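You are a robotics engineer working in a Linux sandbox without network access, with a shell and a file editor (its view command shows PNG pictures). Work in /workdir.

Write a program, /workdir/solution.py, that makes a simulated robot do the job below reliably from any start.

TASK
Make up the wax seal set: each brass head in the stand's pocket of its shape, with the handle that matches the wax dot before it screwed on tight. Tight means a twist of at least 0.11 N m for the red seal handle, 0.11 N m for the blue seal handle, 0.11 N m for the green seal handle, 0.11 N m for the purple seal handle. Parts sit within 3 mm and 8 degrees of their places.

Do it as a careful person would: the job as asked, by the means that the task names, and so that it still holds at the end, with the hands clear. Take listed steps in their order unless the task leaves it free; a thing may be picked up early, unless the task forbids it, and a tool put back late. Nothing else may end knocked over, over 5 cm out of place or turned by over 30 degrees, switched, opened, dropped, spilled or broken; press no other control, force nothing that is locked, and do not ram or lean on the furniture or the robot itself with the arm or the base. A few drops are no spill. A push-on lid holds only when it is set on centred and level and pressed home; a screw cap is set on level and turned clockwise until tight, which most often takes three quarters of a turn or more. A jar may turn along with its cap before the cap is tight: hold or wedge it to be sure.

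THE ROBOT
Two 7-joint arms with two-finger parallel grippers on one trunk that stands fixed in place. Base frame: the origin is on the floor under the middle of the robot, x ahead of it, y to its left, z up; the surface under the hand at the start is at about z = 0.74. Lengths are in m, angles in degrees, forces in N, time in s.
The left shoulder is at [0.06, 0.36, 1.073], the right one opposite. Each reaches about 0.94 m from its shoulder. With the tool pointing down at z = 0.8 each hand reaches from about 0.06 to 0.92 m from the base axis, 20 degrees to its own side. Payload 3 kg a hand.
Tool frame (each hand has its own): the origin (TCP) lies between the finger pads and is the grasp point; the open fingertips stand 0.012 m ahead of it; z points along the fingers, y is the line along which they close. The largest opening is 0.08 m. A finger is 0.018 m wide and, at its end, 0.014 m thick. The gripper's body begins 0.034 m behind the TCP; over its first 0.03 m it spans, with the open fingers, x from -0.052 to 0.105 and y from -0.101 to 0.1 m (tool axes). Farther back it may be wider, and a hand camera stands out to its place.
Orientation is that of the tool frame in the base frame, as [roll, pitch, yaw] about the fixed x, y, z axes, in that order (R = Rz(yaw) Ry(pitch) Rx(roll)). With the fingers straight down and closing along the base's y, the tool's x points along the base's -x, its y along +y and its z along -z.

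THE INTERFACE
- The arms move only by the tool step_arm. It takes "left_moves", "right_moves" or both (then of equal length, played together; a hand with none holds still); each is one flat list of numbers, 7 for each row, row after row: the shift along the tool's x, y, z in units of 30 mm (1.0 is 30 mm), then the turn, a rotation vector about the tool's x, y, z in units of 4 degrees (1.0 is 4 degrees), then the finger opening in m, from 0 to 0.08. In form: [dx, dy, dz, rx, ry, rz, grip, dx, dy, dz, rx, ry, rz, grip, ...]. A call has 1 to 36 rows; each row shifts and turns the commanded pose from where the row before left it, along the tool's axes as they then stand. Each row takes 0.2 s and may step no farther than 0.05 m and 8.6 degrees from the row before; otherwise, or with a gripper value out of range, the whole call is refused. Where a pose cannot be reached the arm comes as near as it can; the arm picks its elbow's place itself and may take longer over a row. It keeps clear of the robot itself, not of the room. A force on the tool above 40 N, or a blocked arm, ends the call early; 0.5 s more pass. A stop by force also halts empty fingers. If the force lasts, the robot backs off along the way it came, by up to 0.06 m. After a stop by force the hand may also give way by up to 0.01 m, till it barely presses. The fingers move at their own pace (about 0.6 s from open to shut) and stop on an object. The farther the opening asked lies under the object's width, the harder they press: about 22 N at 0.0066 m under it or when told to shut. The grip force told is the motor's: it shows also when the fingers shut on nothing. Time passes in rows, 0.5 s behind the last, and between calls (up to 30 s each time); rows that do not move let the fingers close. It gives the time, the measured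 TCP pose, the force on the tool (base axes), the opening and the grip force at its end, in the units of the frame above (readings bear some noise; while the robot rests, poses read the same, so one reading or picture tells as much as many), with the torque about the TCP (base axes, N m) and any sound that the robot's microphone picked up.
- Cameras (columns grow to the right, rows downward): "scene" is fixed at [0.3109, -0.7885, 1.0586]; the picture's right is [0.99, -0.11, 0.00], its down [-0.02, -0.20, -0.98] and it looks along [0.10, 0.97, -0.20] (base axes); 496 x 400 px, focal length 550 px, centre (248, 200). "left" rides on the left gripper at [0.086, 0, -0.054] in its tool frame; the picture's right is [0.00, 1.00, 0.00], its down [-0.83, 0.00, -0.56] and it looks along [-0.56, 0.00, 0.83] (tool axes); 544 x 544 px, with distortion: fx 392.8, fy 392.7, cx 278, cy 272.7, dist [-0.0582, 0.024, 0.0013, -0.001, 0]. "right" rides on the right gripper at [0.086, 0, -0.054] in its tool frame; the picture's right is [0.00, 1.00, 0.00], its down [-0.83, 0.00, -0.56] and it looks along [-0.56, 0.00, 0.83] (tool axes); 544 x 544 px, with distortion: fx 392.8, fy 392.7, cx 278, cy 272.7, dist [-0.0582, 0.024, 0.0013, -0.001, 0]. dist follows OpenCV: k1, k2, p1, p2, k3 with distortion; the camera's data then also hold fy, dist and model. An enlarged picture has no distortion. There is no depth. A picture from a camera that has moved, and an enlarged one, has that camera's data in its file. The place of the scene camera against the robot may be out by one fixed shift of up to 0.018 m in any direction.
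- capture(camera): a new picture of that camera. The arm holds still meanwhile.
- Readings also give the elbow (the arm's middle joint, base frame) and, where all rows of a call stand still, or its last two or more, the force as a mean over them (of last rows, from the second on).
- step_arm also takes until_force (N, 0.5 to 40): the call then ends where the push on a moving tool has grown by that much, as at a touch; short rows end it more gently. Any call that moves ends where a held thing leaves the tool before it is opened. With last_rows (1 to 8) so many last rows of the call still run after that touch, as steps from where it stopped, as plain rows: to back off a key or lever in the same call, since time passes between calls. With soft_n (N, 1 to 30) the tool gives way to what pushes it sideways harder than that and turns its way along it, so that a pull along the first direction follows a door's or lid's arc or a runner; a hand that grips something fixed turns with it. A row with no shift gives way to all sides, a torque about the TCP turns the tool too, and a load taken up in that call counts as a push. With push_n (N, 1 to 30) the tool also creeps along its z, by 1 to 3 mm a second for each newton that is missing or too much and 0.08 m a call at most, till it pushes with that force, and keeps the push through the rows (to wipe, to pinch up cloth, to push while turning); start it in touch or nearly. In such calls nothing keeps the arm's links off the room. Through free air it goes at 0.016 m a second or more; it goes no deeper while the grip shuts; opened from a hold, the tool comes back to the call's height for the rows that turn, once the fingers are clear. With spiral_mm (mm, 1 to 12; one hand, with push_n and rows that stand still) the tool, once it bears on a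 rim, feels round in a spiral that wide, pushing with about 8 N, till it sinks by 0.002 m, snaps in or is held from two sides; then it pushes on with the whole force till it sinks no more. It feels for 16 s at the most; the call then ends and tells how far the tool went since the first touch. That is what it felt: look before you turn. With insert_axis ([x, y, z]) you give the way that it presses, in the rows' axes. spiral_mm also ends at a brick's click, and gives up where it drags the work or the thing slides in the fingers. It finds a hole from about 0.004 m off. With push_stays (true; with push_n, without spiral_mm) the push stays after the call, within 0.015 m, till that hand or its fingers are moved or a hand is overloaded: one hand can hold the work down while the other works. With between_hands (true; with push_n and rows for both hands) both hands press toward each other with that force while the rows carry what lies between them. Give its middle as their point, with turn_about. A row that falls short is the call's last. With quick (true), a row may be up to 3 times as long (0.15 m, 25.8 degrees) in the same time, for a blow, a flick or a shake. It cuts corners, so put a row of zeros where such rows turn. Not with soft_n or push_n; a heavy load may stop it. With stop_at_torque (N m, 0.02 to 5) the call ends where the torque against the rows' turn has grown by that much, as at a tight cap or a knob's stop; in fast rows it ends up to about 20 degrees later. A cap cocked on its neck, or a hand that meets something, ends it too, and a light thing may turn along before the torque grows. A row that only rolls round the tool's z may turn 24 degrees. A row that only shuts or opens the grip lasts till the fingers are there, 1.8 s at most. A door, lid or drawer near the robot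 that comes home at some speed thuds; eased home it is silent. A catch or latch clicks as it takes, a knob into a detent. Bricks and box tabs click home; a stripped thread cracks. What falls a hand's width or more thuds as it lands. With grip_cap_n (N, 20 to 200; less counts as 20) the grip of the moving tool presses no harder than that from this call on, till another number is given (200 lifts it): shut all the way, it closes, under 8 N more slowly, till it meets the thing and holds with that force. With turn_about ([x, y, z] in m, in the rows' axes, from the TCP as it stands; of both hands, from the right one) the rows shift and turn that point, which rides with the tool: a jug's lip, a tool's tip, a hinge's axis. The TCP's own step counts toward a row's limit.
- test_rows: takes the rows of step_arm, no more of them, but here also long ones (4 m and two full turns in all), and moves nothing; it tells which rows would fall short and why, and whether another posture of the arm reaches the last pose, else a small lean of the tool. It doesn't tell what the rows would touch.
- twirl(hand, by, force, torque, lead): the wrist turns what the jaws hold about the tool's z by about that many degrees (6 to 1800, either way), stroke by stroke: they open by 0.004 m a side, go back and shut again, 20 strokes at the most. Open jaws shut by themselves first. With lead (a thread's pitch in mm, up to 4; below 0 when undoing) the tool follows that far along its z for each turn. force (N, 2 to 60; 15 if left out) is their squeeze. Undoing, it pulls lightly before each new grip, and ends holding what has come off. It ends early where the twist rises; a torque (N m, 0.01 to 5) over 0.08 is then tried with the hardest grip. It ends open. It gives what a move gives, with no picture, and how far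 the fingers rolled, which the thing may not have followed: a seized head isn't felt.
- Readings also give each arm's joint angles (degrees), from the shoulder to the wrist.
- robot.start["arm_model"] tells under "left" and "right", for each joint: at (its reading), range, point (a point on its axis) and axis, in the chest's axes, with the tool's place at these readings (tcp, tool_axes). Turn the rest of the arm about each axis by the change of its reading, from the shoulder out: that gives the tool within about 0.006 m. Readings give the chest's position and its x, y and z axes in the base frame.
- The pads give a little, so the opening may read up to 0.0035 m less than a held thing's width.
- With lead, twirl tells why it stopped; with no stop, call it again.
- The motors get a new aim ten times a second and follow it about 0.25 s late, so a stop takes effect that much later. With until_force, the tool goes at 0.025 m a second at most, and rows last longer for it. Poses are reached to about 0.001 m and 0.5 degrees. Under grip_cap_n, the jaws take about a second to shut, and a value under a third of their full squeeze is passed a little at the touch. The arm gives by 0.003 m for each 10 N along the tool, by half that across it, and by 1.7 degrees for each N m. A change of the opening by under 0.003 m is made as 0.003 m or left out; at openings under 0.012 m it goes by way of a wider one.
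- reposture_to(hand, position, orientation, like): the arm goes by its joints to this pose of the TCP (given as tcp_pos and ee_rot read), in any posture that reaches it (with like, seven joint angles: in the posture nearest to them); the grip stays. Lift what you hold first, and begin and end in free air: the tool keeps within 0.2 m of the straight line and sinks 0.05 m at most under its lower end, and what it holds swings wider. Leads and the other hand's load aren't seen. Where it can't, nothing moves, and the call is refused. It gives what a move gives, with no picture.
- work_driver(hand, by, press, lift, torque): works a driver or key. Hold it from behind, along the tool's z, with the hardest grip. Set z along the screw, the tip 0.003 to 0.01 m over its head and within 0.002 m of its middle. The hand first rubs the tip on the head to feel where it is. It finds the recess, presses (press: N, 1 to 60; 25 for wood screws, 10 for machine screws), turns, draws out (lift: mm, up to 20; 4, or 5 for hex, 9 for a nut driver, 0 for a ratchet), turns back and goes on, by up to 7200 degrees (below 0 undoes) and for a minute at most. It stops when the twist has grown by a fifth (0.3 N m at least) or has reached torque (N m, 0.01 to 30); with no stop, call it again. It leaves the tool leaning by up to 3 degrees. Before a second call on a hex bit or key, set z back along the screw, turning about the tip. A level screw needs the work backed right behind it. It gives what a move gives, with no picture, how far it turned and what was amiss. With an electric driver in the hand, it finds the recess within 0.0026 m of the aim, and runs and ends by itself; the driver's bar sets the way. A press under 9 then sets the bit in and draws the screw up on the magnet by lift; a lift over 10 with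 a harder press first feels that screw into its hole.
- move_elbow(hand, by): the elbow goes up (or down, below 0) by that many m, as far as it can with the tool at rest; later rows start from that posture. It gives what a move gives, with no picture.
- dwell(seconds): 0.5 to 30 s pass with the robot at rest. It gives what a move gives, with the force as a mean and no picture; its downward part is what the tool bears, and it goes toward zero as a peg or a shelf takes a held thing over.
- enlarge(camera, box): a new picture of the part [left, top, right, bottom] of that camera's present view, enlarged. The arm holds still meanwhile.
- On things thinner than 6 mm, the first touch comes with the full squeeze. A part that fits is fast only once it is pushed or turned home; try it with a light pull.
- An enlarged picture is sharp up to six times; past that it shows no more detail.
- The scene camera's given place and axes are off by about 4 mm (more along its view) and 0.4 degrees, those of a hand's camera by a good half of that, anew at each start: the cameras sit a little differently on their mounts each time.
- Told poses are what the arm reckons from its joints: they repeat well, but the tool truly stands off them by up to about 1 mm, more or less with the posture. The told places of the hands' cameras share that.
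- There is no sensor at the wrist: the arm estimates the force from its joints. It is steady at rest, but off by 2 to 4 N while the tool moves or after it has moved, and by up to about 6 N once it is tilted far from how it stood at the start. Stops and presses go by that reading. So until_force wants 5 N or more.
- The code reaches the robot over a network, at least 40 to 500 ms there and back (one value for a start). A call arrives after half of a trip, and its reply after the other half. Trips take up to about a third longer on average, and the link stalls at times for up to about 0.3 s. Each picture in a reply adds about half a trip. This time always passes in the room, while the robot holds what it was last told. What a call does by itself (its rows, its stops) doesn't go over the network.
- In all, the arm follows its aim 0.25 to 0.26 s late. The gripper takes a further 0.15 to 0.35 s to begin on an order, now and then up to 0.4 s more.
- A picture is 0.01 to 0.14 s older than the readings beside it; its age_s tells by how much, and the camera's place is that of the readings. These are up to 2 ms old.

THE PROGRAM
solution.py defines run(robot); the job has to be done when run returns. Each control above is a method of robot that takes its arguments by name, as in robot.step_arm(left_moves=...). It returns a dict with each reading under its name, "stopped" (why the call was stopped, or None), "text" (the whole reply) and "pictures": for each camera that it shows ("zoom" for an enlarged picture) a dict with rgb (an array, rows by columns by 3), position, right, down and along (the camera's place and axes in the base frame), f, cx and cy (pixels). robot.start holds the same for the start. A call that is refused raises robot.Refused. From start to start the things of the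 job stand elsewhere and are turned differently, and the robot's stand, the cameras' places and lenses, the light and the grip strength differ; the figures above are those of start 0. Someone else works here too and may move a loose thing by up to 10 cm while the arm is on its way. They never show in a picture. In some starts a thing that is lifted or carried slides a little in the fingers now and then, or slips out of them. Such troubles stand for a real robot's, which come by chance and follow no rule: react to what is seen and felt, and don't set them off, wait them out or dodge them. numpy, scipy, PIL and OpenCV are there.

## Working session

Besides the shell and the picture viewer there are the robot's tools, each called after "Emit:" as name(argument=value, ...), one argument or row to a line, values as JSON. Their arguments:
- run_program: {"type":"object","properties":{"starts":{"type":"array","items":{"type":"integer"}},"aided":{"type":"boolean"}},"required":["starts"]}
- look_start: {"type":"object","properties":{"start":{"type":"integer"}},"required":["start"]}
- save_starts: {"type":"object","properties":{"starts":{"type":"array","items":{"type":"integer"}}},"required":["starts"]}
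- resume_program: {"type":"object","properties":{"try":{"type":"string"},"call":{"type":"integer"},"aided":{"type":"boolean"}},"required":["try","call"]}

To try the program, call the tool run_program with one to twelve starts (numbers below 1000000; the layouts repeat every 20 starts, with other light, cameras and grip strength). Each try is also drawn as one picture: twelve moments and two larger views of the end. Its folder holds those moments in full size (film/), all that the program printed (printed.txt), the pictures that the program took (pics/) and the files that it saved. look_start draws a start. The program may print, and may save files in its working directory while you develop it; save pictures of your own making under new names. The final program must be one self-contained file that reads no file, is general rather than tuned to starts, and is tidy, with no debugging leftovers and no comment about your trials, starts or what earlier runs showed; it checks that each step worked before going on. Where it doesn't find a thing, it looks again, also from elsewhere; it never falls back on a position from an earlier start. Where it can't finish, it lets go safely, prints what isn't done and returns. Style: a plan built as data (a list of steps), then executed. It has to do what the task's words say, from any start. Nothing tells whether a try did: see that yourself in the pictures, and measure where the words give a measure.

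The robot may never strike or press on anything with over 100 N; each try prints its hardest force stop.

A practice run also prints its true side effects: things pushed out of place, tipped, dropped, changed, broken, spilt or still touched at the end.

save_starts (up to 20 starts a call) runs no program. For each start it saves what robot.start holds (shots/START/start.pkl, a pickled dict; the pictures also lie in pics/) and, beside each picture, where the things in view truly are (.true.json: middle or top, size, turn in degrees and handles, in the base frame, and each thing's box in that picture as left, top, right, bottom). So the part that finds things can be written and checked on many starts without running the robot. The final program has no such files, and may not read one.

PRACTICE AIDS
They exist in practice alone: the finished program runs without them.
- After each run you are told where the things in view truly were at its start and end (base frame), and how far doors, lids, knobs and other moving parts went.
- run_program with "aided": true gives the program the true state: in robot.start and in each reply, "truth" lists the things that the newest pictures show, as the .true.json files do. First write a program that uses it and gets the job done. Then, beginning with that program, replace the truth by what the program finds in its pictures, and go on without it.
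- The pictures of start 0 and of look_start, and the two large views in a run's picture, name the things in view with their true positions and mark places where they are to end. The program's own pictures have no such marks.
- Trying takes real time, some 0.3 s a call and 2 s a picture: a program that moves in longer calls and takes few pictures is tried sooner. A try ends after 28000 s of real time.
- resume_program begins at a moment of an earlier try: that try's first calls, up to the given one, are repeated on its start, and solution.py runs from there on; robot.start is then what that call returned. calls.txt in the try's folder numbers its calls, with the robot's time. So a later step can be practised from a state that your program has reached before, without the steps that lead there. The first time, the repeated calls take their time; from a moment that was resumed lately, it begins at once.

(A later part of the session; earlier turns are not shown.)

```bash
cd /workdir; cat > show.py <<'E'
import json,glob,pickle
for s in range(20):
    T={}
    for c in ['scene','left','right']:
        for t in json.load(open(f'shots/{s}/pics/000_{c}.true.json'))['things']:
            T.setdefault((t['name'],tuple(t['centre'])),[t,''])
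            if 'box' in t: T[(t['name'],tuple(t['centre']))][1]+=c[0]
    d=pickle.load(open(f'shots/{s}/start.pkl','rb'))
    print('---',s,d['left_tcp_pos'],d['right_tcp_pos'],d['chest position'],d['pictures']['scene']['position'],d['pictures']['scene']['along'])
    for (n,_),(t,c) in sorted(T.items()):
        if any(w in n for w in ['seal','holder','project mat']):
            print('  ',n.ljust(22),t['centre'],t['size'],t['yaw'],t['tilt'],t['foot_top_z'],c, {k:v for k,v in t.items() if k not in ['name','centre','size','yaw','tilt','foot_top_z','box']} or '')
E
python3 show.py
```

```text
--- 0 [0.6134, 0.3085, 1.0034] [0.506, -0.1896, 1.0262] [0.0001, 0.0001, 1.0729] [ 0.3109 -0.7885  1.0586] [ 0.1031  0.9735 -0.2042]
   beige project mat      [0.518, -0.038, 0.744] [0.78, 0.235, 0.009] -96.0 0 [0.74, 0.749] slr 
   blue seal handle       [0.459, -0.301, 0.8] [0.028, 0.028, 0.079] 174.0 0 [0.761, 0.84] sr 
   green seal handle      [0.523, -0.307, 0.8] [0.028, 0.028, 0.079] 174.0 0 [0.761, 0.84] sr 
   handle peg holder      [0.494, -0.272, 0.76] [0.12, 0.12, 0.022] -96.0 0 [0.749, 0.77] sr 
   heart seal head        [0.451, 0.262, 0.764] [0.031, 0.029, 0.03] -81.0 0 [0.749, 0.779] s 
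   hexagon seal head      [0.67, 0.046, 0.753] [0.029, 0.025, 0.03] 81.0 90 [0.734, 0.771] sr 
   oval seal head         [0.615, 0.242, 0.764] [0.033, 0.022, 0.03] 159.0 0 [0.749, 0.779] sl 
   purple seal handle     [0.466, -0.237, 0.8] [0.028, 0.028, 0.079] 174.0 0 [0.761, 0.84] sr 
   red seal handle        [0.529, -0.243, 0.8] [0.028, 0.028, 0.079] 174.0 0 [0.761, 0.84] sr 
   square seal head       [0.683, 0.167, 0.751] [0.023, 0.023, 0.03] 61.0 90 [0.74, 0.763] sl 
   wax seal stand         [0.478, -0.016, 0.762] [0.235, 0.08, 0.026] -102.0 0 [0.749, 0.775] sr 
--- 1 [0.5828, 0.1375, 1.0438] [0.4803, -0.2272, 1.042] [-0.0001, -0.0001, 1.073] [ 0.7848 -0.6797  1.2291] [-0.4656  0.7707 -0.435 ]
   beige project mat      [0.503, -0.023, 0.744] [0.78, 0.235, 0.009] -96.0 0 [0.74, 0.749] slr 
   blue seal handle       [0.445, -0.286, 0.8] [0.028, 0.028, 0.079] 174.0 0 [0.761, 0.84] sr 
   green seal handle      [0.509, -0.292, 0.8] [0.028, 0.028, 0.079] 174.0 0 [0.761, 0.84] sr 
   handle peg holder      [0.48, -0.257, 0.76] [0.12, 0.12, 0.022] -96.0 0 [0.749, 0.77] sr 
   heart seal head        [0.41, 0.086, 0.764] [0.031, 0.029, 0.03] 144.0 0 [0.749, 0.779] s 
   hexagon seal head      [0.622, 0.069, 0.764] [0.029, 0.025, 0.03] 150.0 0 [0.749, 0.779] slr 
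   oval seal head         [0.65, 0.161, 0.76] [0.033, 0.022, 0.03] 3.0 27 [0.739, 0.782] sl 
   purple seal handle     [0.451, -0.222, 0.8] [0.028, 0.028, 0.079] 174.0 0 [0.761, 0.84] sr 
   red seal handle        [0.515, -0.229, 0.8] [0.028, 0.028, 0.079] 174.0 0 [0.761, 0.84] sr 
   square seal head       [0.463, 0.199, 0.764] [0.023, 0.023, 0.03] 38.0 0 [0.749, 0.779] s 
   wax seal stand         [0.606, -0.034, 0.762] [0.235, 0.08, 0.026] 6.0 0 [0.749, 0.775] slr 
--- 2 [0.5395, 0.2716, 1.0737] [0.6083, -0.2799, 1.0275] [-0.0, -0.0, 1.073] [1.191  0.461  1.1305] [-0.8279 -0.4641 -0.3149]
   beige project mat      [0.604, 0.018, 0.744] [0.78, 0.235, 0.009] -85.0 0 [0.74, 0.749] slr 
   blue seal handle       [0.596, -0.251, 0.8] [0.028, 0.028, 0.079] -175.0 0 [0.761, 0.84] sr 
   green seal handle      [0.66, -0.245, 0.8] [0.028, 0.028, 0.079] -175.0 0 [0.761, 0.84] sr 
   handle peg holder      [0.625, -0.216, 0.76] [0.12, 0.12, 0.022] -85.0 0 [0.749, 0.77] sr 
   heart seal head        [0.511, -0.045, 0.764] [0.031, 0.029, 0.03] 56.0 0 [0.749, 0.779] s 
   hexagon seal head      [0.465, 0.298, 0.764] [0.029, 0.025, 0.03] -20.0 0 [0.749, 0.779] sl 
   oval seal head         [0.55, 0.361, 0.764] [0.033, 0.022, 0.03] 57.0 0 [0.749, 0.779] sl 
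   purple seal handle     [0.591, -0.187, 0.8] [0.028, 0.028, 0.079] -175.0 0 [0.761, 0.84] sr 
   red seal handle        [0.654, -0.181, 0.8] [0.028, 0.028, 0.079] -175.0 0 [0.761, 0.84] sr 
   square seal head       [0.617, 0.243, 0.764] [0.023, 0.023, 0.03] -82.0 0 [0.749, 0.779] sl 
   wax seal stand         [0.716, 0.053, 0.762] [0.235, 0.08, 0.026] 107.0 0 [0.749, 0.775] slr 
--- 3 [0.5607, 0.1769, 1.0354] [0.5691, -0.2854, 1.0369] [0.0001, 0.0, 1.0728] [ 0.0853 -0.6071  1.2581] [ 0.5011  0.747  -0.4369]
   beige project mat      [0.554, -0.015, 0.744] [0.78, 0.235, 0.009] -93.0 0 [0.74, 0.749] slr 
   blue seal handle       [0.509, -0.28, 0.8] [0.028, 0.028, 0.079] 177.0 0 [0.761, 0.84] sr 
   green seal handle      [0.573, -0.283, 0.8] [0.028, 0.028, 0.079] 177.0 0 [0.761, 0.84] sr 
   handle peg holder      [0.543, -0.25, 0.76] [0.12, 0.12, 0.022] -93.0 0 [0.749, 0.77] sr 
   heart seal head        [0.453, -0.093, 0.764] [0.031, 0.029, 0.03] 114.0 0 [0.749, 0.779] s 
   hexagon seal head      [0.465, 0.146, 0.764] [0.029, 0.025, 0.03] -157.0 0 [0.749, 0.779] sl 
   oval seal head         [0.541, 0.313, 0.764] [0.033, 0.022, 0.03] -122.0 0 [0.749, 0.779] sl 
   purple seal handle     [0.512, -0.216, 0.8] [0.028, 0.028, 0.079] 177.0 0 [0.761, 0.84] sr 
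   red seal handle        [0.576, -0.219, 0.8] [0.028, 0.028, 0.079] 177.0 0 [0.761, 0.84] sr 
   square seal head       [0.47, 0.238, 0.764] [0.023, 0.023, 0.03] -41.0 0 [0.749, 0.779] sl 
   wax seal stand         [0.65, 0.075, 0.762] [0.235, 0.08, 0.026] 134.0 0 [0.749, 0.775] slr 
--- 4 [0.5653, 0.2534, 1.0876] [0.5939, -0.1952, 1.0462] [0.0001, 0.0002, 1.0729] [ 0.3369 -0.8118  1.135 ] [ 0.0451  0.9471 -0.3178]
   beige project mat      [0.459, -0.035, 0.744] [0.78, 0.235, 0.009] -91.0 0 [0.74, 0.749] slr 
   blue seal handle       [0.423, -0.302, 0.8] [0.028, 0.028, 0.079] 179.0 0 [0.761, 0.84] s 
   green seal handle      [0.487, -0.303, 0.8] [0.028, 0.028, 0.079] 179.0 0 [0.761, 0.84] sr 
   handle peg holder      [0.456, -0.27, 0.76] [0.12, 0.12, 0.022] -91.0 0 [0.749, 0.77] sr 
   heart seal head        [0.566, 0.006, 0.764] [0.031, 0.029, 0.03] 123.0 0 [0.749, 0.779] slr 
   hexagon seal head      [0.42, 0.275, 0.764] [0.029, 0.025, 0.03] 42.0 0 [0.749, 0.779] s 
   oval seal head         [0.546, 0.297, 0.764] [0.033, 0.022, 0.03] 130.0 0 [0.749, 0.779] sl 
   purple seal handle     [0.424, -0.238, 0.8] [0.028, 0.028, 0.079] 179.0 0 [0.761, 0.84] s 
   red seal handle        [0.488, -0.239, 0.8] [0.028, 0.028, 0.079] 179.0 0 [0.761, 0.84] sr 
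   square seal head       [0.519, -0.036, 0.764] [0.023, 0.023, 0.03] 86.0 0 [0.749, 0.779] sr 
   wax seal stand         [0.587, 0.166, 0.762] [0.235, 0.08, 0.026] -15.0 4 [0.74, 0.783] sl 
--- 5 [0.5487, 0.1039, 1.0632] [0.5017, -0.4846, 1.0202] [0.0001, -0.0002, 1.0732] [ 0.9773 -0.6516  1.09  ] [-0.7429  0.6431 -0.1859]
   beige project mat      [0.447, -0.049, 0.744] [0.78, 0.235, 0.009] -93.0 0 [0.74, 0.749] slr 
   blue seal handle       [0.4, -0.313, 0.8] [0.028, 0.028, 0.079] 177.0 0 [0.761, 0.84] sr 
   green seal handle      [0.464, -0.317, 0.8] [0.028, 0.028, 0.079] 177.0 0 [0.761, 0.84] sr 
   handle peg holder      [0.433, -0.283, 0.76] [0.12, 0.12, 0.022] -93.0 0 [0.749, 0.77] sr 
   heart seal head        [0.513, -0.046, 0.764] [0.031, 0.029, 0.03] -94.0 0 [0.749, 0.779] sl 
   hexagon seal head      [0.585, 0.056, 0.759] [0.029, 0.025, 0.03] -29.0 46 [0.735, 0.783] sl 
   oval seal head         [0.347, -0.056, 0.764] [0.033, 0.022, 0.03] 44.0 0 [0.749, 0.779] s 
   purple seal handle     [0.403, -0.249, 0.8] [0.028, 0.028, 0.079] 177.0 0 [0.761, 0.84] s 
   red seal handle        [0.467, -0.253, 0.8] [0.028, 0.028, 0.079] 177.0 0 [0.761, 0.84] s 
   square seal head       [0.445, 0.234, 0.764] [0.023, 0.023, 0.03] -162.0 0 [0.749, 0.779] sl 
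   wax seal stand         [0.427, -0.048, 0.762] [0.235, 0.08, 0.026] -93.0 0 [0.749, 0.775] sl 
--- 6 [0.4987, 0.1641, 1.0209] [0.6336, -0.2337, 1.0127] [-0.0001, -0.0001, 1.0729] [ 0.1796 -0.7077  1.1273] [ 0.4401  0.8549 -0.2747]
   beige project mat      [0.59, -0.005, 0.744] [0.78, 0.235, 0.009] -95.0 0 [0.74, 0.749] slr 
   blue seal handle       [0.536, -0.268, 0.8] [0.028, 0.028, 0.079] 175.0 0 [0.761, 0.84] sr 
   green seal handle      [0.6, -0.273, 0.8] [0.028, 0.028, 0.079] 175.0 0 [0.761, 0.84] sr 
   handle peg holder      [0.57, -0.239, 0.76] [0.12, 0.12, 0.022] -95.0 0 [0.749, 0.77] sr 
   heart seal head        [0.74, 0.251, 0.76] [0.031, 0.029, 0.03] -100.0 30 [0.739, 0.78] sl 
   hexagon seal head      [0.515, 0.282, 0.764] [0.029, 0.025, 0.03] -97.0 0 [0.749, 0.779] sl 
   oval seal head         [0.676, 0.201, 0.764] [0.033, 0.022, 0.03] 10.0 0 [0.749, 0.779] sl 
   purple seal handle     [0.541, -0.204, 0.8] [0.028, 0.028, 0.079] 175.0 0 [0.761, 0.84] sr 
   red seal handle        [0.605, -0.21, 0.8] [0.028, 0.028, 0.079] 175.0 0 [0.761, 0.84] sr 
   square seal head       [0.683, -0.009, 0.764] [0.023, 0.023, 0.03] 165.0 0 [0.749, 0.779] slr 
   wax seal stand         [0.57, -0.003, 0.762] [0.235, 0.08, 0.026] -95.0 0 [0.749, 0.775] slr 
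--- 7 [0.6228, 0.2823, 1.0574] [0.6388, -0.1465, 1.0323] [-0.0, -0.0, 1.073] [ 0.1875 -0.6857  1.0966] [ 0.3211  0.9167 -0.238 ]
   blue seal handle       [0.423, -0.189, 0.8] [0.028, 0.028, 0.079] 179.0 0 [0.761, 0.84] s 
   green seal handle      [0.487, -0.19, 0.8] [0.028, 0.028, 0.079] 179.0 0 [0.761, 0.84] s 
   handle peg holder      [0.455, -0.157, 0.76] [0.12, 0.12, 0.022] -91.0 0 [0.749, 0.77] s 
   heart seal head        [0.48, 0.363, 0.764] [0.031, 0.029, 0.03] -58.0 0 [0.749, 0.779] s 
   hexagon seal head      [0.354, 0.191, 0.764] [0.029, 0.025, 0.03] 76.0 0 [0.749, 0.779] s 
   oval seal head         [0.533, 0.007, 0.764] [0.033, 0.022, 0.03] 9.0 0 [0.749, 0.779] sr 
   purple seal handle     [0.424, -0.125, 0.8] [0.028, 0.028, 0.079] 179.0 0 [0.761, 0.84] s 
   red seal handle        [0.488, -0.126, 0.8] [0.028, 0.028, 0.079] 179.0 0 [0.761, 0.84] s 
   square seal head       [0.531, 0.141, 0.764] [0.023, 0.023, 0.03] -58.0 0 [0.749, 0.779] sl 
   wax seal stand         [0.439, 0.078, 0.762] [0.235, 0.08, 0.026] -91.0 0 [0.749, 0.775] s 
--- 8 [0.5111, 0.1256, 0.9927] [0.5448, -0.35, 1.0382] [-0.0, -0.0, 1.073] [1.1407 0.2748 1.0853] [-0.8668 -0.4302 -0.2523]
   beige project mat      [0.584, -0.062, 0.744] [0.78, 0.235, 0.009] -95.0 0 [0.74, 0.749] slr 
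   blue seal handle       [0.528, -0.325, 0.8] [0.028, 0.028, 0.079] 175.0 0 [0.761, 0.84] sr 
   green seal handle      [0.591, -0.331, 0.8] [0.028, 0.028, 0.079] 175.0 0 [0.761, 0.84] sr 
   handle peg holder      [0.562, -0.296, 0.76] [0.12, 0.12, 0.022] -95.0 0 [0.749, 0.77] sr 
   heart seal head        [0.604, 0.146, 0.764] [0.031, 0.029, 0.03] -62.0 0 [0.749, 0.779] sl 
   hexagon seal head      [0.497, 0.056, 0.764] [0.029, 0.025, 0.03] -18.0 0 [0.749, 0.779] sl 
   oval seal head         [0.67, -0.094, 0.764] [0.033, 0.022, 0.03] -98.0 0 [0.749, 0.779] slr 
   purple seal handle     [0.533, -0.262, 0.8] [0.028, 0.028, 0.079] 175.0 0 [0.761, 0.84] sr 
   red seal handle        [0.597, -0.267, 0.8] [0.028, 0.028, 0.079] 175.0 0 [0.761, 0.84] sr 
   square seal head       [0.688, 0.03, 0.764] [0.023, 0.023, 0.03] -102.0 0 [0.749, 0.779] sl 
   wax seal stand         [0.564, -0.06, 0.762] [0.235, 0.08, 0.026] -95.0 0 [0.749, 0.775] slr 
--- 9 [0.5405, 0.1843, 1.0638] [0.5518, -0.2158, 1.1016] [0.0001, -0.0, 1.073] [ 0.7795 -0.6771  1.1234] [-0.528   0.799  -0.2879]
   beige project mat      [0.49, -0.003, 0.744] [0.78, 0.235, 0.009] -95.0 0 [0.74, 0.749] slr 
   blue seal handle       [0.436, -0.267, 0.8] [0.028, 0.028, 0.079] 175.0 0 [0.761, 0.84] s 
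   green seal handle      [0.5, -0.272, 0.8] [0.028, 0.028, 0.079] 175.0 0 [0.761, 0.84] sr 
   handle peg holder      [0.471, -0.238, 0.76] [0.12, 0.12, 0.022] -95.0 0 [0.749, 0.77] sr 
   heart seal head        [0.457, 0.321, 0.764] [0.031, 0.029, 0.03] 99.0 0 [0.749, 0.779] sl 
   hexagon seal head      [0.53, 0.355, 0.764] [0.029, 0.025, 0.03] 103.0 0 [0.749, 0.779] sl 
   oval seal head         [0.448, 0.142, 0.764] [0.033, 0.022, 0.03] -49.0 0 [0.749, 0.779] sl 
   purple seal handle     [0.442, -0.203, 0.8] [0.028, 0.028, 0.079] 175.0 0 [0.761, 0.84] s 
   red seal handle        [0.505, -0.208, 0.8] [0.028, 0.028, 0.079] 175.0 0 [0.761, 0.84] sr 
   square seal head       [0.629, 0.056, 0.758] [0.023, 0.023, 0.03] -104.0 27 [0.74, 0.777] slr 
   wax seal stand         [0.524, -0.035, 0.762] [0.235, 0.08, 0.026] 162.0 0 [0.749, 0.775] slr 
--- 10 [0.5542, 0.2201, 0.9944] [0.4882, -0.3083, 1.0704] [-0.0001, 0.0, 1.0729] [1.2654 0.2282 1.181 ] [-0.8909 -0.2536 -0.3767]
   beige project mat      [0.613, 0.002, 0.744] [0.78, 0.235, 0.009] -91.0 0 [0.74, 0.749] slr 
   blue seal handle       [0.577, -0.265, 0.8] [0.028, 0.028, 0.079] 179.0 0 [0.761, 0.84] sr 
   green seal handle      [0.64, -0.266, 0.8] [0.028, 0.028, 0.079] 179.0 0 [0.761, 0.84] sr 
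   handle peg holder      [0.609, -0.233, 0.76] [0.12, 0.12, 0.022] -91.0 0 [0.749, 0.77] sr 
   heart seal head        [0.673, 0.051, 0.764] [0.031, 0.029, 0.03] -150.0 0 [0.749, 0.779] sl 
   hexagon seal head      [0.707, 0.295, 0.764] [0.029, 0.025, 0.03] 3.0 0 [0.749, 0.779] sl 
   oval seal head         [0.512, 0.084, 0.764] [0.033, 0.022, 0.03] 48.0 0 [0.749, 0.779] sl 
   purple seal handle     [0.578, -0.201, 0.8] [0.028, 0.028, 0.079] 179.0 0 [0.761, 0.84] sr 
   red seal handle        [0.642, -0.202, 0.8] [0.028, 0.028, 0.079] 179.0 0 [0.761, 0.84] sr 
   square seal head       [0.638, 0.306, 0.764] [0.023, 0.023, 0.03] -112.0 0 [0.749, 0.779] sl 
   wax seal stand         [0.593, 0.002, 0.762] [0.235, 0.08, 0.026] -91.0 0 [0.749, 0.775] slr 
--- 11 [0.5317, 0.2629, 1.089] [0.5818, -0.2657, 1.0839] [-0.0, -0.0001, 1.073] [0.2432 0.8397 1.2233] [ 0.3981 -0.842  -0.364 ]
   beige project mat      [0.633, 0.078, 0.744] [0.78, 0.235, 0.009] -93.0 0 [0.74, 0.749] slr 
   blue seal handle       [0.588, -0.187, 0.8] [0.028, 0.028, 0.079] 177.0 0 [0.761, 0.84] sr 
   green seal handle      [0.652, -0.19, 0.8] [0.028, 0.028, 0.079] 177.0 0 [0.761, 0.84] sr 
   handle peg holder      [0.622, -0.157, 0.76] [0.12, 0.12, 0.022] -93.0 0 [0.749, 0.77] sr 
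   heart seal head        [0.529, 0.043, 0.764] [0.031, 0.029, 0.03] 157.0 0 [0.749, 0.779] sl 
   hexagon seal head      [0.765, 0.112, 0.759] [0.029, 0.025, 0.03] -1.0 27 [0.739, 0.78] sl 
   oval seal head         [0.527, -0.017, 0.764] [0.033, 0.022, 0.03] -106.0 0 [0.749, 0.779] slr 
   purple seal handle     [0.591, -0.123, 0.8] [0.028, 0.028, 0.079] 177.0 0 [0.761, 0.84] sr 
   red seal handle        [0.655, -0.126, 0.8] [0.028, 0.028, 0.079] 177.0 0 [0.761, 0.84] sr 
   square seal head       [0.781, 0.37, 0.758] [0.023, 0.023, 0.03] -36.0 36 [0.739, 0.777] sl 
   wax seal stand         [0.684, 0.237, 0.762] [0.235, 0.08, 0.026] -170.0 0 [0.749, 0.775] sl 
--- 12 [0.48, 0.3166, 1.0711] [0.5607, -0.1768, 1.0529] [0.0, -0.0002, 1.0731] [0.3066 0.8808 1.0797] [ 0.1218 -0.9605 -0.2502]
   beige project mat      [0.5, 0.05, 0.744] [0.78, 0.235, 0.009] -86.0 0 [0.74, 0.749] slr 
   blue seal handle       [0.487, -0.219, 0.8] [0.028, 0.028, 0.079] -176.0 0 [0.761, 0.84] sr 
   green seal handle      [0.551, -0.214, 0.8] [0.028, 0.028, 0.079] -176.0 0 [0.761, 0.84] sr 
   handle peg holder      [0.517, -0.185, 0.76] [0.12, 0.12, 0.022] -86.0 0 [0.749, 0.77] sr 
   heart seal head        [0.429, 0.202, 0.764] [0.031, 0.029, 0.03] -174.0 0 [0.749, 0.779] sl 
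   hexagon seal head      [0.587, 0.085, 0.764] [0.029, 0.025, 0.03] -175.0 0 [0.749, 0.779] slr 
   oval seal head         [0.533, 0.385, 0.764] [0.033, 0.022, 0.03] 8.0 0 [0.749, 0.779] sl 
   purple seal handle     [0.483, -0.155, 0.8] [0.028, 0.028, 0.079] -176.0 0 [0.761, 0.84] sr 
   red seal handle        [0.547, -0.15, 0.8] [0.028, 0.028, 0.079] -176.0 0 [0.761, 0.84] sr 
   square seal head       [0.576, 0.143, 0.764] [0.023, 0.023, 0.03] 127.0 0 [0.749, 0.779] sl 
   wax seal stand         [0.48, 0.048, 0.762] [0.235, 0.08, 0.026] -86.0 0 [0.749, 0.775] slr 
--- 13 [0.5684, 0.35, 0.9961] [0.5096, -0.1445, 1.103] [0.0, -0.0, 1.0731] [1.2399 0.4571 1.194 ] [-0.8286 -0.399  -0.3926]
   beige project mat      [0.607, 0.064, 0.744] [0.78, 0.235, 0.009] -89.0 0 [0.74, 0.749] slr 
   blue seal handle       [0.581, -0.204, 0.8] [0.028, 0.028, 0.079] -179.0 0 [0.761, 0.84] sr 
   green seal handle      [0.645, -0.202, 0.8] [0.028, 0.028, 0.079] -179.0 0 [0.761, 0.84] sr 
   handle peg holder      [0.612, -0.171, 0.76] [0.12, 0.12, 0.022] -89.0 0 [0.749, 0.77] sr 
   heart seal head        [0.607, 0.406, 0.764] [0.031, 0.029, 0.03] 47.0 0 [0.749, 0.779] sl 
   hexagon seal head      [0.534, 0.41, 0.764] [0.029, 0.025, 0.03] -120.0 0 [0.749, 0.779] sl 
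   oval seal head         [0.709, 0.394, 0.764] [0.033, 0.022, 0.03] 15.0 0 [0.749, 0.779] sl 
   purple seal handle     [0.58, -0.14, 0.8] [0.028, 0.028, 0.079] -179.0 0 [0.761, 0.84] sr 
   red seal handle        [0.644, -0.138, 0.8] [0.028, 0.028, 0.079] -179.0 0 [0.761, 0.84] sr 
   square seal head       [0.573, 0.353, 0.764] [0.023, 0.023, 0.03] 153.0 0 [0.749, 0.779] sl 
   wax seal stand         [0.613, 0.06, 0.762] [0.235, 0.08, 0.026] 15.0 0 [0.749, 0.775] slr 
--- 14 [0.6709, 0.135, 1.0383] [0.5633, -0.3709, 1.0105] [0.0001, 0.0, 1.0729] [ 0.1651 -0.8391  1.0855] [ 0.3249  0.923  -0.2061]
   blue seal handle       [0.42, -0.297, 0.8] [0.028, 0.028, 0.079] 177.0 0 [0.761, 0.84] s 
   green seal handle      [0.484, -0.301, 0.8] [0.028, 0.028, 0.079] 177.0 0 [0.761, 0.84] sr 
   handle peg holder      [0.454, -0.267, 0.76] [0.12, 0.12, 0.022] -93.0 0 [0.749, 0.77] sr 
   heart seal head        [0.393, 0.123, 0.764] [0.031, 0.029, 0.03] 104.0 0 [0.749, 0.779] s 
   hexagon seal head      [0.453, 0.15, 0.764] [0.029, 0.025, 0.03] -104.0 0 [0.749, 0.779] s 
   oval seal head         [0.564, 0.053, 0.764] [0.033, 0.022, 0.03] 10.0 0 [0.749, 0.779] sl 
   purple seal handle     [0.424, -0.233, 0.8] [0.028, 0.028, 0.079] 177.0 0 [0.761, 0.84] s 
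   red seal handle        [0.488, -0.237, 0.8] [0.028, 0.028, 0.079] 177.0 0 [0.761, 0.84] sr 
   square seal head       [0.583, 0.163, 0.764] [0.023, 0.023, 0.03] 6.0 0 [0.749, 0.779] sl 
   wax seal stand         [0.448, -0.031, 0.762] [0.235, 0.08, 0.026] -93.0 0 [0.749, 0.775] s 
--- 15 [0.5056, 0.3988, 1.035] [0.407, -0.0519, 1.0609] [-0.0002, 0.0001, 1.073] [0.2897 0.8621 1.188 ] [ 0.2214 -0.8986 -0.3788]
   beige project mat      [0.54, 0.088, 0.744] [0.78, 0.235, 0.009] -84.0 0 [0.74, 0.749] slr 
   blue seal handle       [0.534, -0.181, 0.8] [0.028, 0.028, 0.079] -174.0 0 [0.761, 0.84] sr 
   green seal handle      [0.598, -0.175, 0.8] [0.028, 0.028, 0.079] -174.0 0 [0.761, 0.84] sr 
   handle peg holder      [0.563, -0.146, 0.76] [0.12, 0.12, 0.022] -84.0 0 [0.749, 0.77] sr 
   heart seal head        [0.653, 0.339, 0.758] [0.031, 0.029, 0.03] 45.0 22 [0.736, 0.779] sl 
   hexagon seal head      [0.639, 0.063, 0.764] [0.029, 0.025, 0.03] 38.0 0 [0.749, 0.779] sr 
   oval seal head         [0.454, 0.274, 0.764] [0.033, 0.022, 0.03] -171.0 0 [0.749, 0.779] sl 
   purple seal handle     [0.528, -0.117, 0.8] [0.028, 0.028, 0.079] -174.0 0 [0.761, 0.84] sr 
   red seal handle        [0.592, -0.111, 0.8] [0.028, 0.028, 0.079] -174.0 0 [0.761, 0.84] sr 
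   square seal head       [0.569, 0.4, 0.764] [0.023, 0.023, 0.03] -126.0 0 [0.749, 0.779] sl 
   wax seal stand         [0.629, 0.154, 0.762] [0.235, 0.08, 0.026] -173.0 0 [0.749, 0.775] slr 
--- 16 [0.668, 0.2072, 1.0001] [0.4765, -0.2803, 1.0965] [0.0, -0.0001, 1.073] [1.3297 0.5864 1.3369] [-0.7727 -0.4923 -0.4006]
   beige project mat      [0.508, -0.012, 0.744] [0.78, 0.235, 0.009] -88.0 0 [0.74, 0.749] slr 
   blue seal handle       [0.486, -0.28, 0.8] [0.028, 0.028, 0.079] -178.0 0 [0.761, 0.84] sr 
   green seal handle      [0.55, -0.278, 0.8] [0.028, 0.028, 0.079] -178.0 0 [0.761, 0.84] sr 
   handle peg holder      [0.517, -0.247, 0.76] [0.12, 0.12, 0.022] -88.0 0 [0.749, 0.77] sr 
   heart seal head        [0.391, 0.14, 0.764] [0.031, 0.029, 0.03] -145.0 0 [0.749, 0.779] s 
   hexagon seal head      [0.489, 0.323, 0.764] [0.029, 0.025, 0.03] -71.0 0 [0.749, 0.779] s 
   oval seal head         [0.417, 0.204, 0.764] [0.033, 0.022, 0.03] -71.0 0 [0.749, 0.779] s 
   purple seal handle     [0.483, -0.216, 0.8] [0.028, 0.028, 0.079] -178.0 0 [0.761, 0.84] sr 
   red seal handle        [0.547, -0.214, 0.8] [0.028, 0.028, 0.079] -178.0 0 [0.761, 0.84] sr 
   square seal head       [0.606, 0.255, 0.764] [0.023, 0.023, 0.03] 1.0 0 [0.749, 0.779] sl 
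   wax seal stand         [0.533, -0.006, 0.762] [0.235, 0.08, 0.026] 62.0 0 [0.749, 0.775] slr 
--- 17 [0.4975, 0.1832, 0.9981] [0.5616, -0.2509, 1.0894] [0.0001, -0.0, 1.073] [ 0.8504 -0.6673  1.2248] [-0.4914  0.7623 -0.4212]
   beige project mat      [0.574, -0.006, 0.744] [0.78, 0.235, 0.009] -94.0 0 [0.74, 0.749] slr 
   blue seal handle       [0.523, -0.27, 0.8] [0.028, 0.028, 0.079] 176.0 0 [0.761, 0.84] sr 
   green seal handle      [0.587, -0.275, 0.8] [0.028, 0.028, 0.079] 176.0 0 [0.761, 0.84] sr 
   handle peg holder      [0.557, -0.241, 0.76] [0.12, 0.12, 0.022] -94.0 0 [0.749, 0.77] sr 
   heart seal head        [0.71, 0.117, 0.761] [0.031, 0.029, 0.03] -125.0 26 [0.738, 0.783] sl 
   hexagon seal head      [0.601, 0.344, 0.764] [0.029, 0.025, 0.03] 170.0 0 [0.749, 0.779] sl 
   oval seal head         [0.61, 0.227, 0.764] [0.033, 0.022, 0.03] -21.0 0 [0.749, 0.779] sl 
   purple seal handle     [0.527, -0.206, 0.8] [0.028, 0.028, 0.079] 176.0 0 [0.761, 0.84] sr 
   red seal handle        [0.591, -0.211, 0.8] [0.028, 0.028, 0.079] 176.0 0 [0.761, 0.84] sr 
   square seal head       [0.491, 0.332, 0.764] [0.023, 0.023, 0.03] -10.0 0 [0.749, 0.779] sl 
   wax seal stand         [0.541, 0.006, 0.762] [0.235, 0.08, 0.026] 74.0 0 [0.749, 0.775] slr 
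--- 18 [0.5148, 0.2745, 1.0301] [0.5048, -0.162, 1.0651] [-0.0, 0.0001, 1.0729] [1.1299 0.5183 1.2653] [-0.7466 -0.4568 -0.4836]
   beige project mat      [0.584, 0.051, 0.744] [0.78, 0.235, 0.009] -94.0 0 [0.74, 0.749] slr 
   blue seal handle       [0.536, -0.213, 0.8] [0.028, 0.028, 0.079] 176.0 0 [0.761, 0.84] sr 
   green seal handle      [0.599, -0.217, 0.8] [0.028, 0.028, 0.079] 176.0 0 [0.761, 0.84] sr 
   handle peg holder      [0.569, -0.183, 0.76] [0.12, 0.12, 0.022] -94.0 0 [0.749, 0.77] sr 
   heart seal head        [0.523, 0.142, 0.764] [0.031, 0.029, 0.03] 16.0 0 [0.749, 0.779] sl 
   hexagon seal head      [0.691, 0.247, 0.764] [0.029, 0.025, 0.03] 127.0 0 [0.749, 0.779] sl 
   oval seal head         [0.499, 0.38, 0.764] [0.033, 0.022, 0.03] -61.0 0 [0.749, 0.779] sl 
   purple seal handle     [0.54, -0.149, 0.8] [0.028, 0.028, 0.079] 176.0 0 [0.761, 0.84] sr 
   red seal handle        [0.603, -0.153, 0.8] [0.028, 0.028, 0.079] 176.0 0 [0.761, 0.84] sr 
   square seal head       [0.635, 0.414, 0.764] [0.023, 0.023, 0.03] 54.0 0 [0.749, 0.779] sl 
   wax seal stand         [0.626, 0.01, 0.762] [0.235, 0.08, 0.026] 0.0 0 [0.749, 0.775] slr 
--- 19 [0.4553, 0.3289, 1.0981] [0.4803, -0.0673, 1.0457] [0.0, -0.0, 1.073] [1.068  0.5678 1.1786] [-0.8129 -0.4634 -0.3527]
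   beige project mat      [0.49, 0.159, 0.744] [0.78, 0.235, 0.009] -86.0 0 [0.74, 0.749] slr 
   blue seal handle       [0.476, -0.109, 0.8] [0.028, 0.028, 0.079] -176.0 0 [0.761, 0.84] sr 
   green seal handle      [0.54, -0.105, 0.8] [0.028, 0.028, 0.079] -176.0 0 [0.761, 0.84] sr 
   handle peg holder      [0.506, -0.075, 0.76] [0.12, 0.12, 0.022] -86.0 0 [0.749, 0.77] sr 
   heart seal head        [0.572, 0.198, 0.764] [0.031, 0.029, 0.03] 49.0 0 [0.749, 0.779] slr 
   hexagon seal head      [0.473, 0.344, 0.764] [0.029, 0.025, 0.03] -20.0 0 [0.749, 0.779] sl 
   oval seal head         [0.371, 0.257, 0.764] [0.033, 0.022, 0.03] 93.0 0 [0.749, 0.779] sl 
   purple seal handle     [0.472, -0.045, 0.8] [0.028, 0.028, 0.079] -176.0 0 [0.761, 0.84] sr 
   red seal handle        [0.536, -0.041, 0.8] [0.028, 0.028, 0.079] -176.0 0 [0.761, 0.84] sr 
   square seal head       [0.42, 0.489, 0.764] [0.023, 0.023, 0.03] -155.0 0 [0.749, 0.779] sl 
   wax seal stand         [0.537, 0.094, 0.762] [0.235, 0.08, 0.026] 16.0 0 [0.749, 0.775] slr 
```

```bash
cd /workdir; mkdir -p v; python3 -c "
import cv2,numpy as np
for g in range(5):
    rows=[]
    for s in range(g*4,g*4+4):
        ims=[cv2.imread(f'shots/{s}/pics/000_{c}.png') for c in ['scene','right','left']]
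        ims[0]=cv2.copyMakeBorder(ims[0],0,144,0,0,0)
        r=np.hstack(ims); cv2.putText(r,str(s),(10,500),0,2,(255,255,255),3); rows.append(r)
    cv2.imwrite(f'v/g{g}.png',np.vstack(rows))
"
```

```text
(no output)
```

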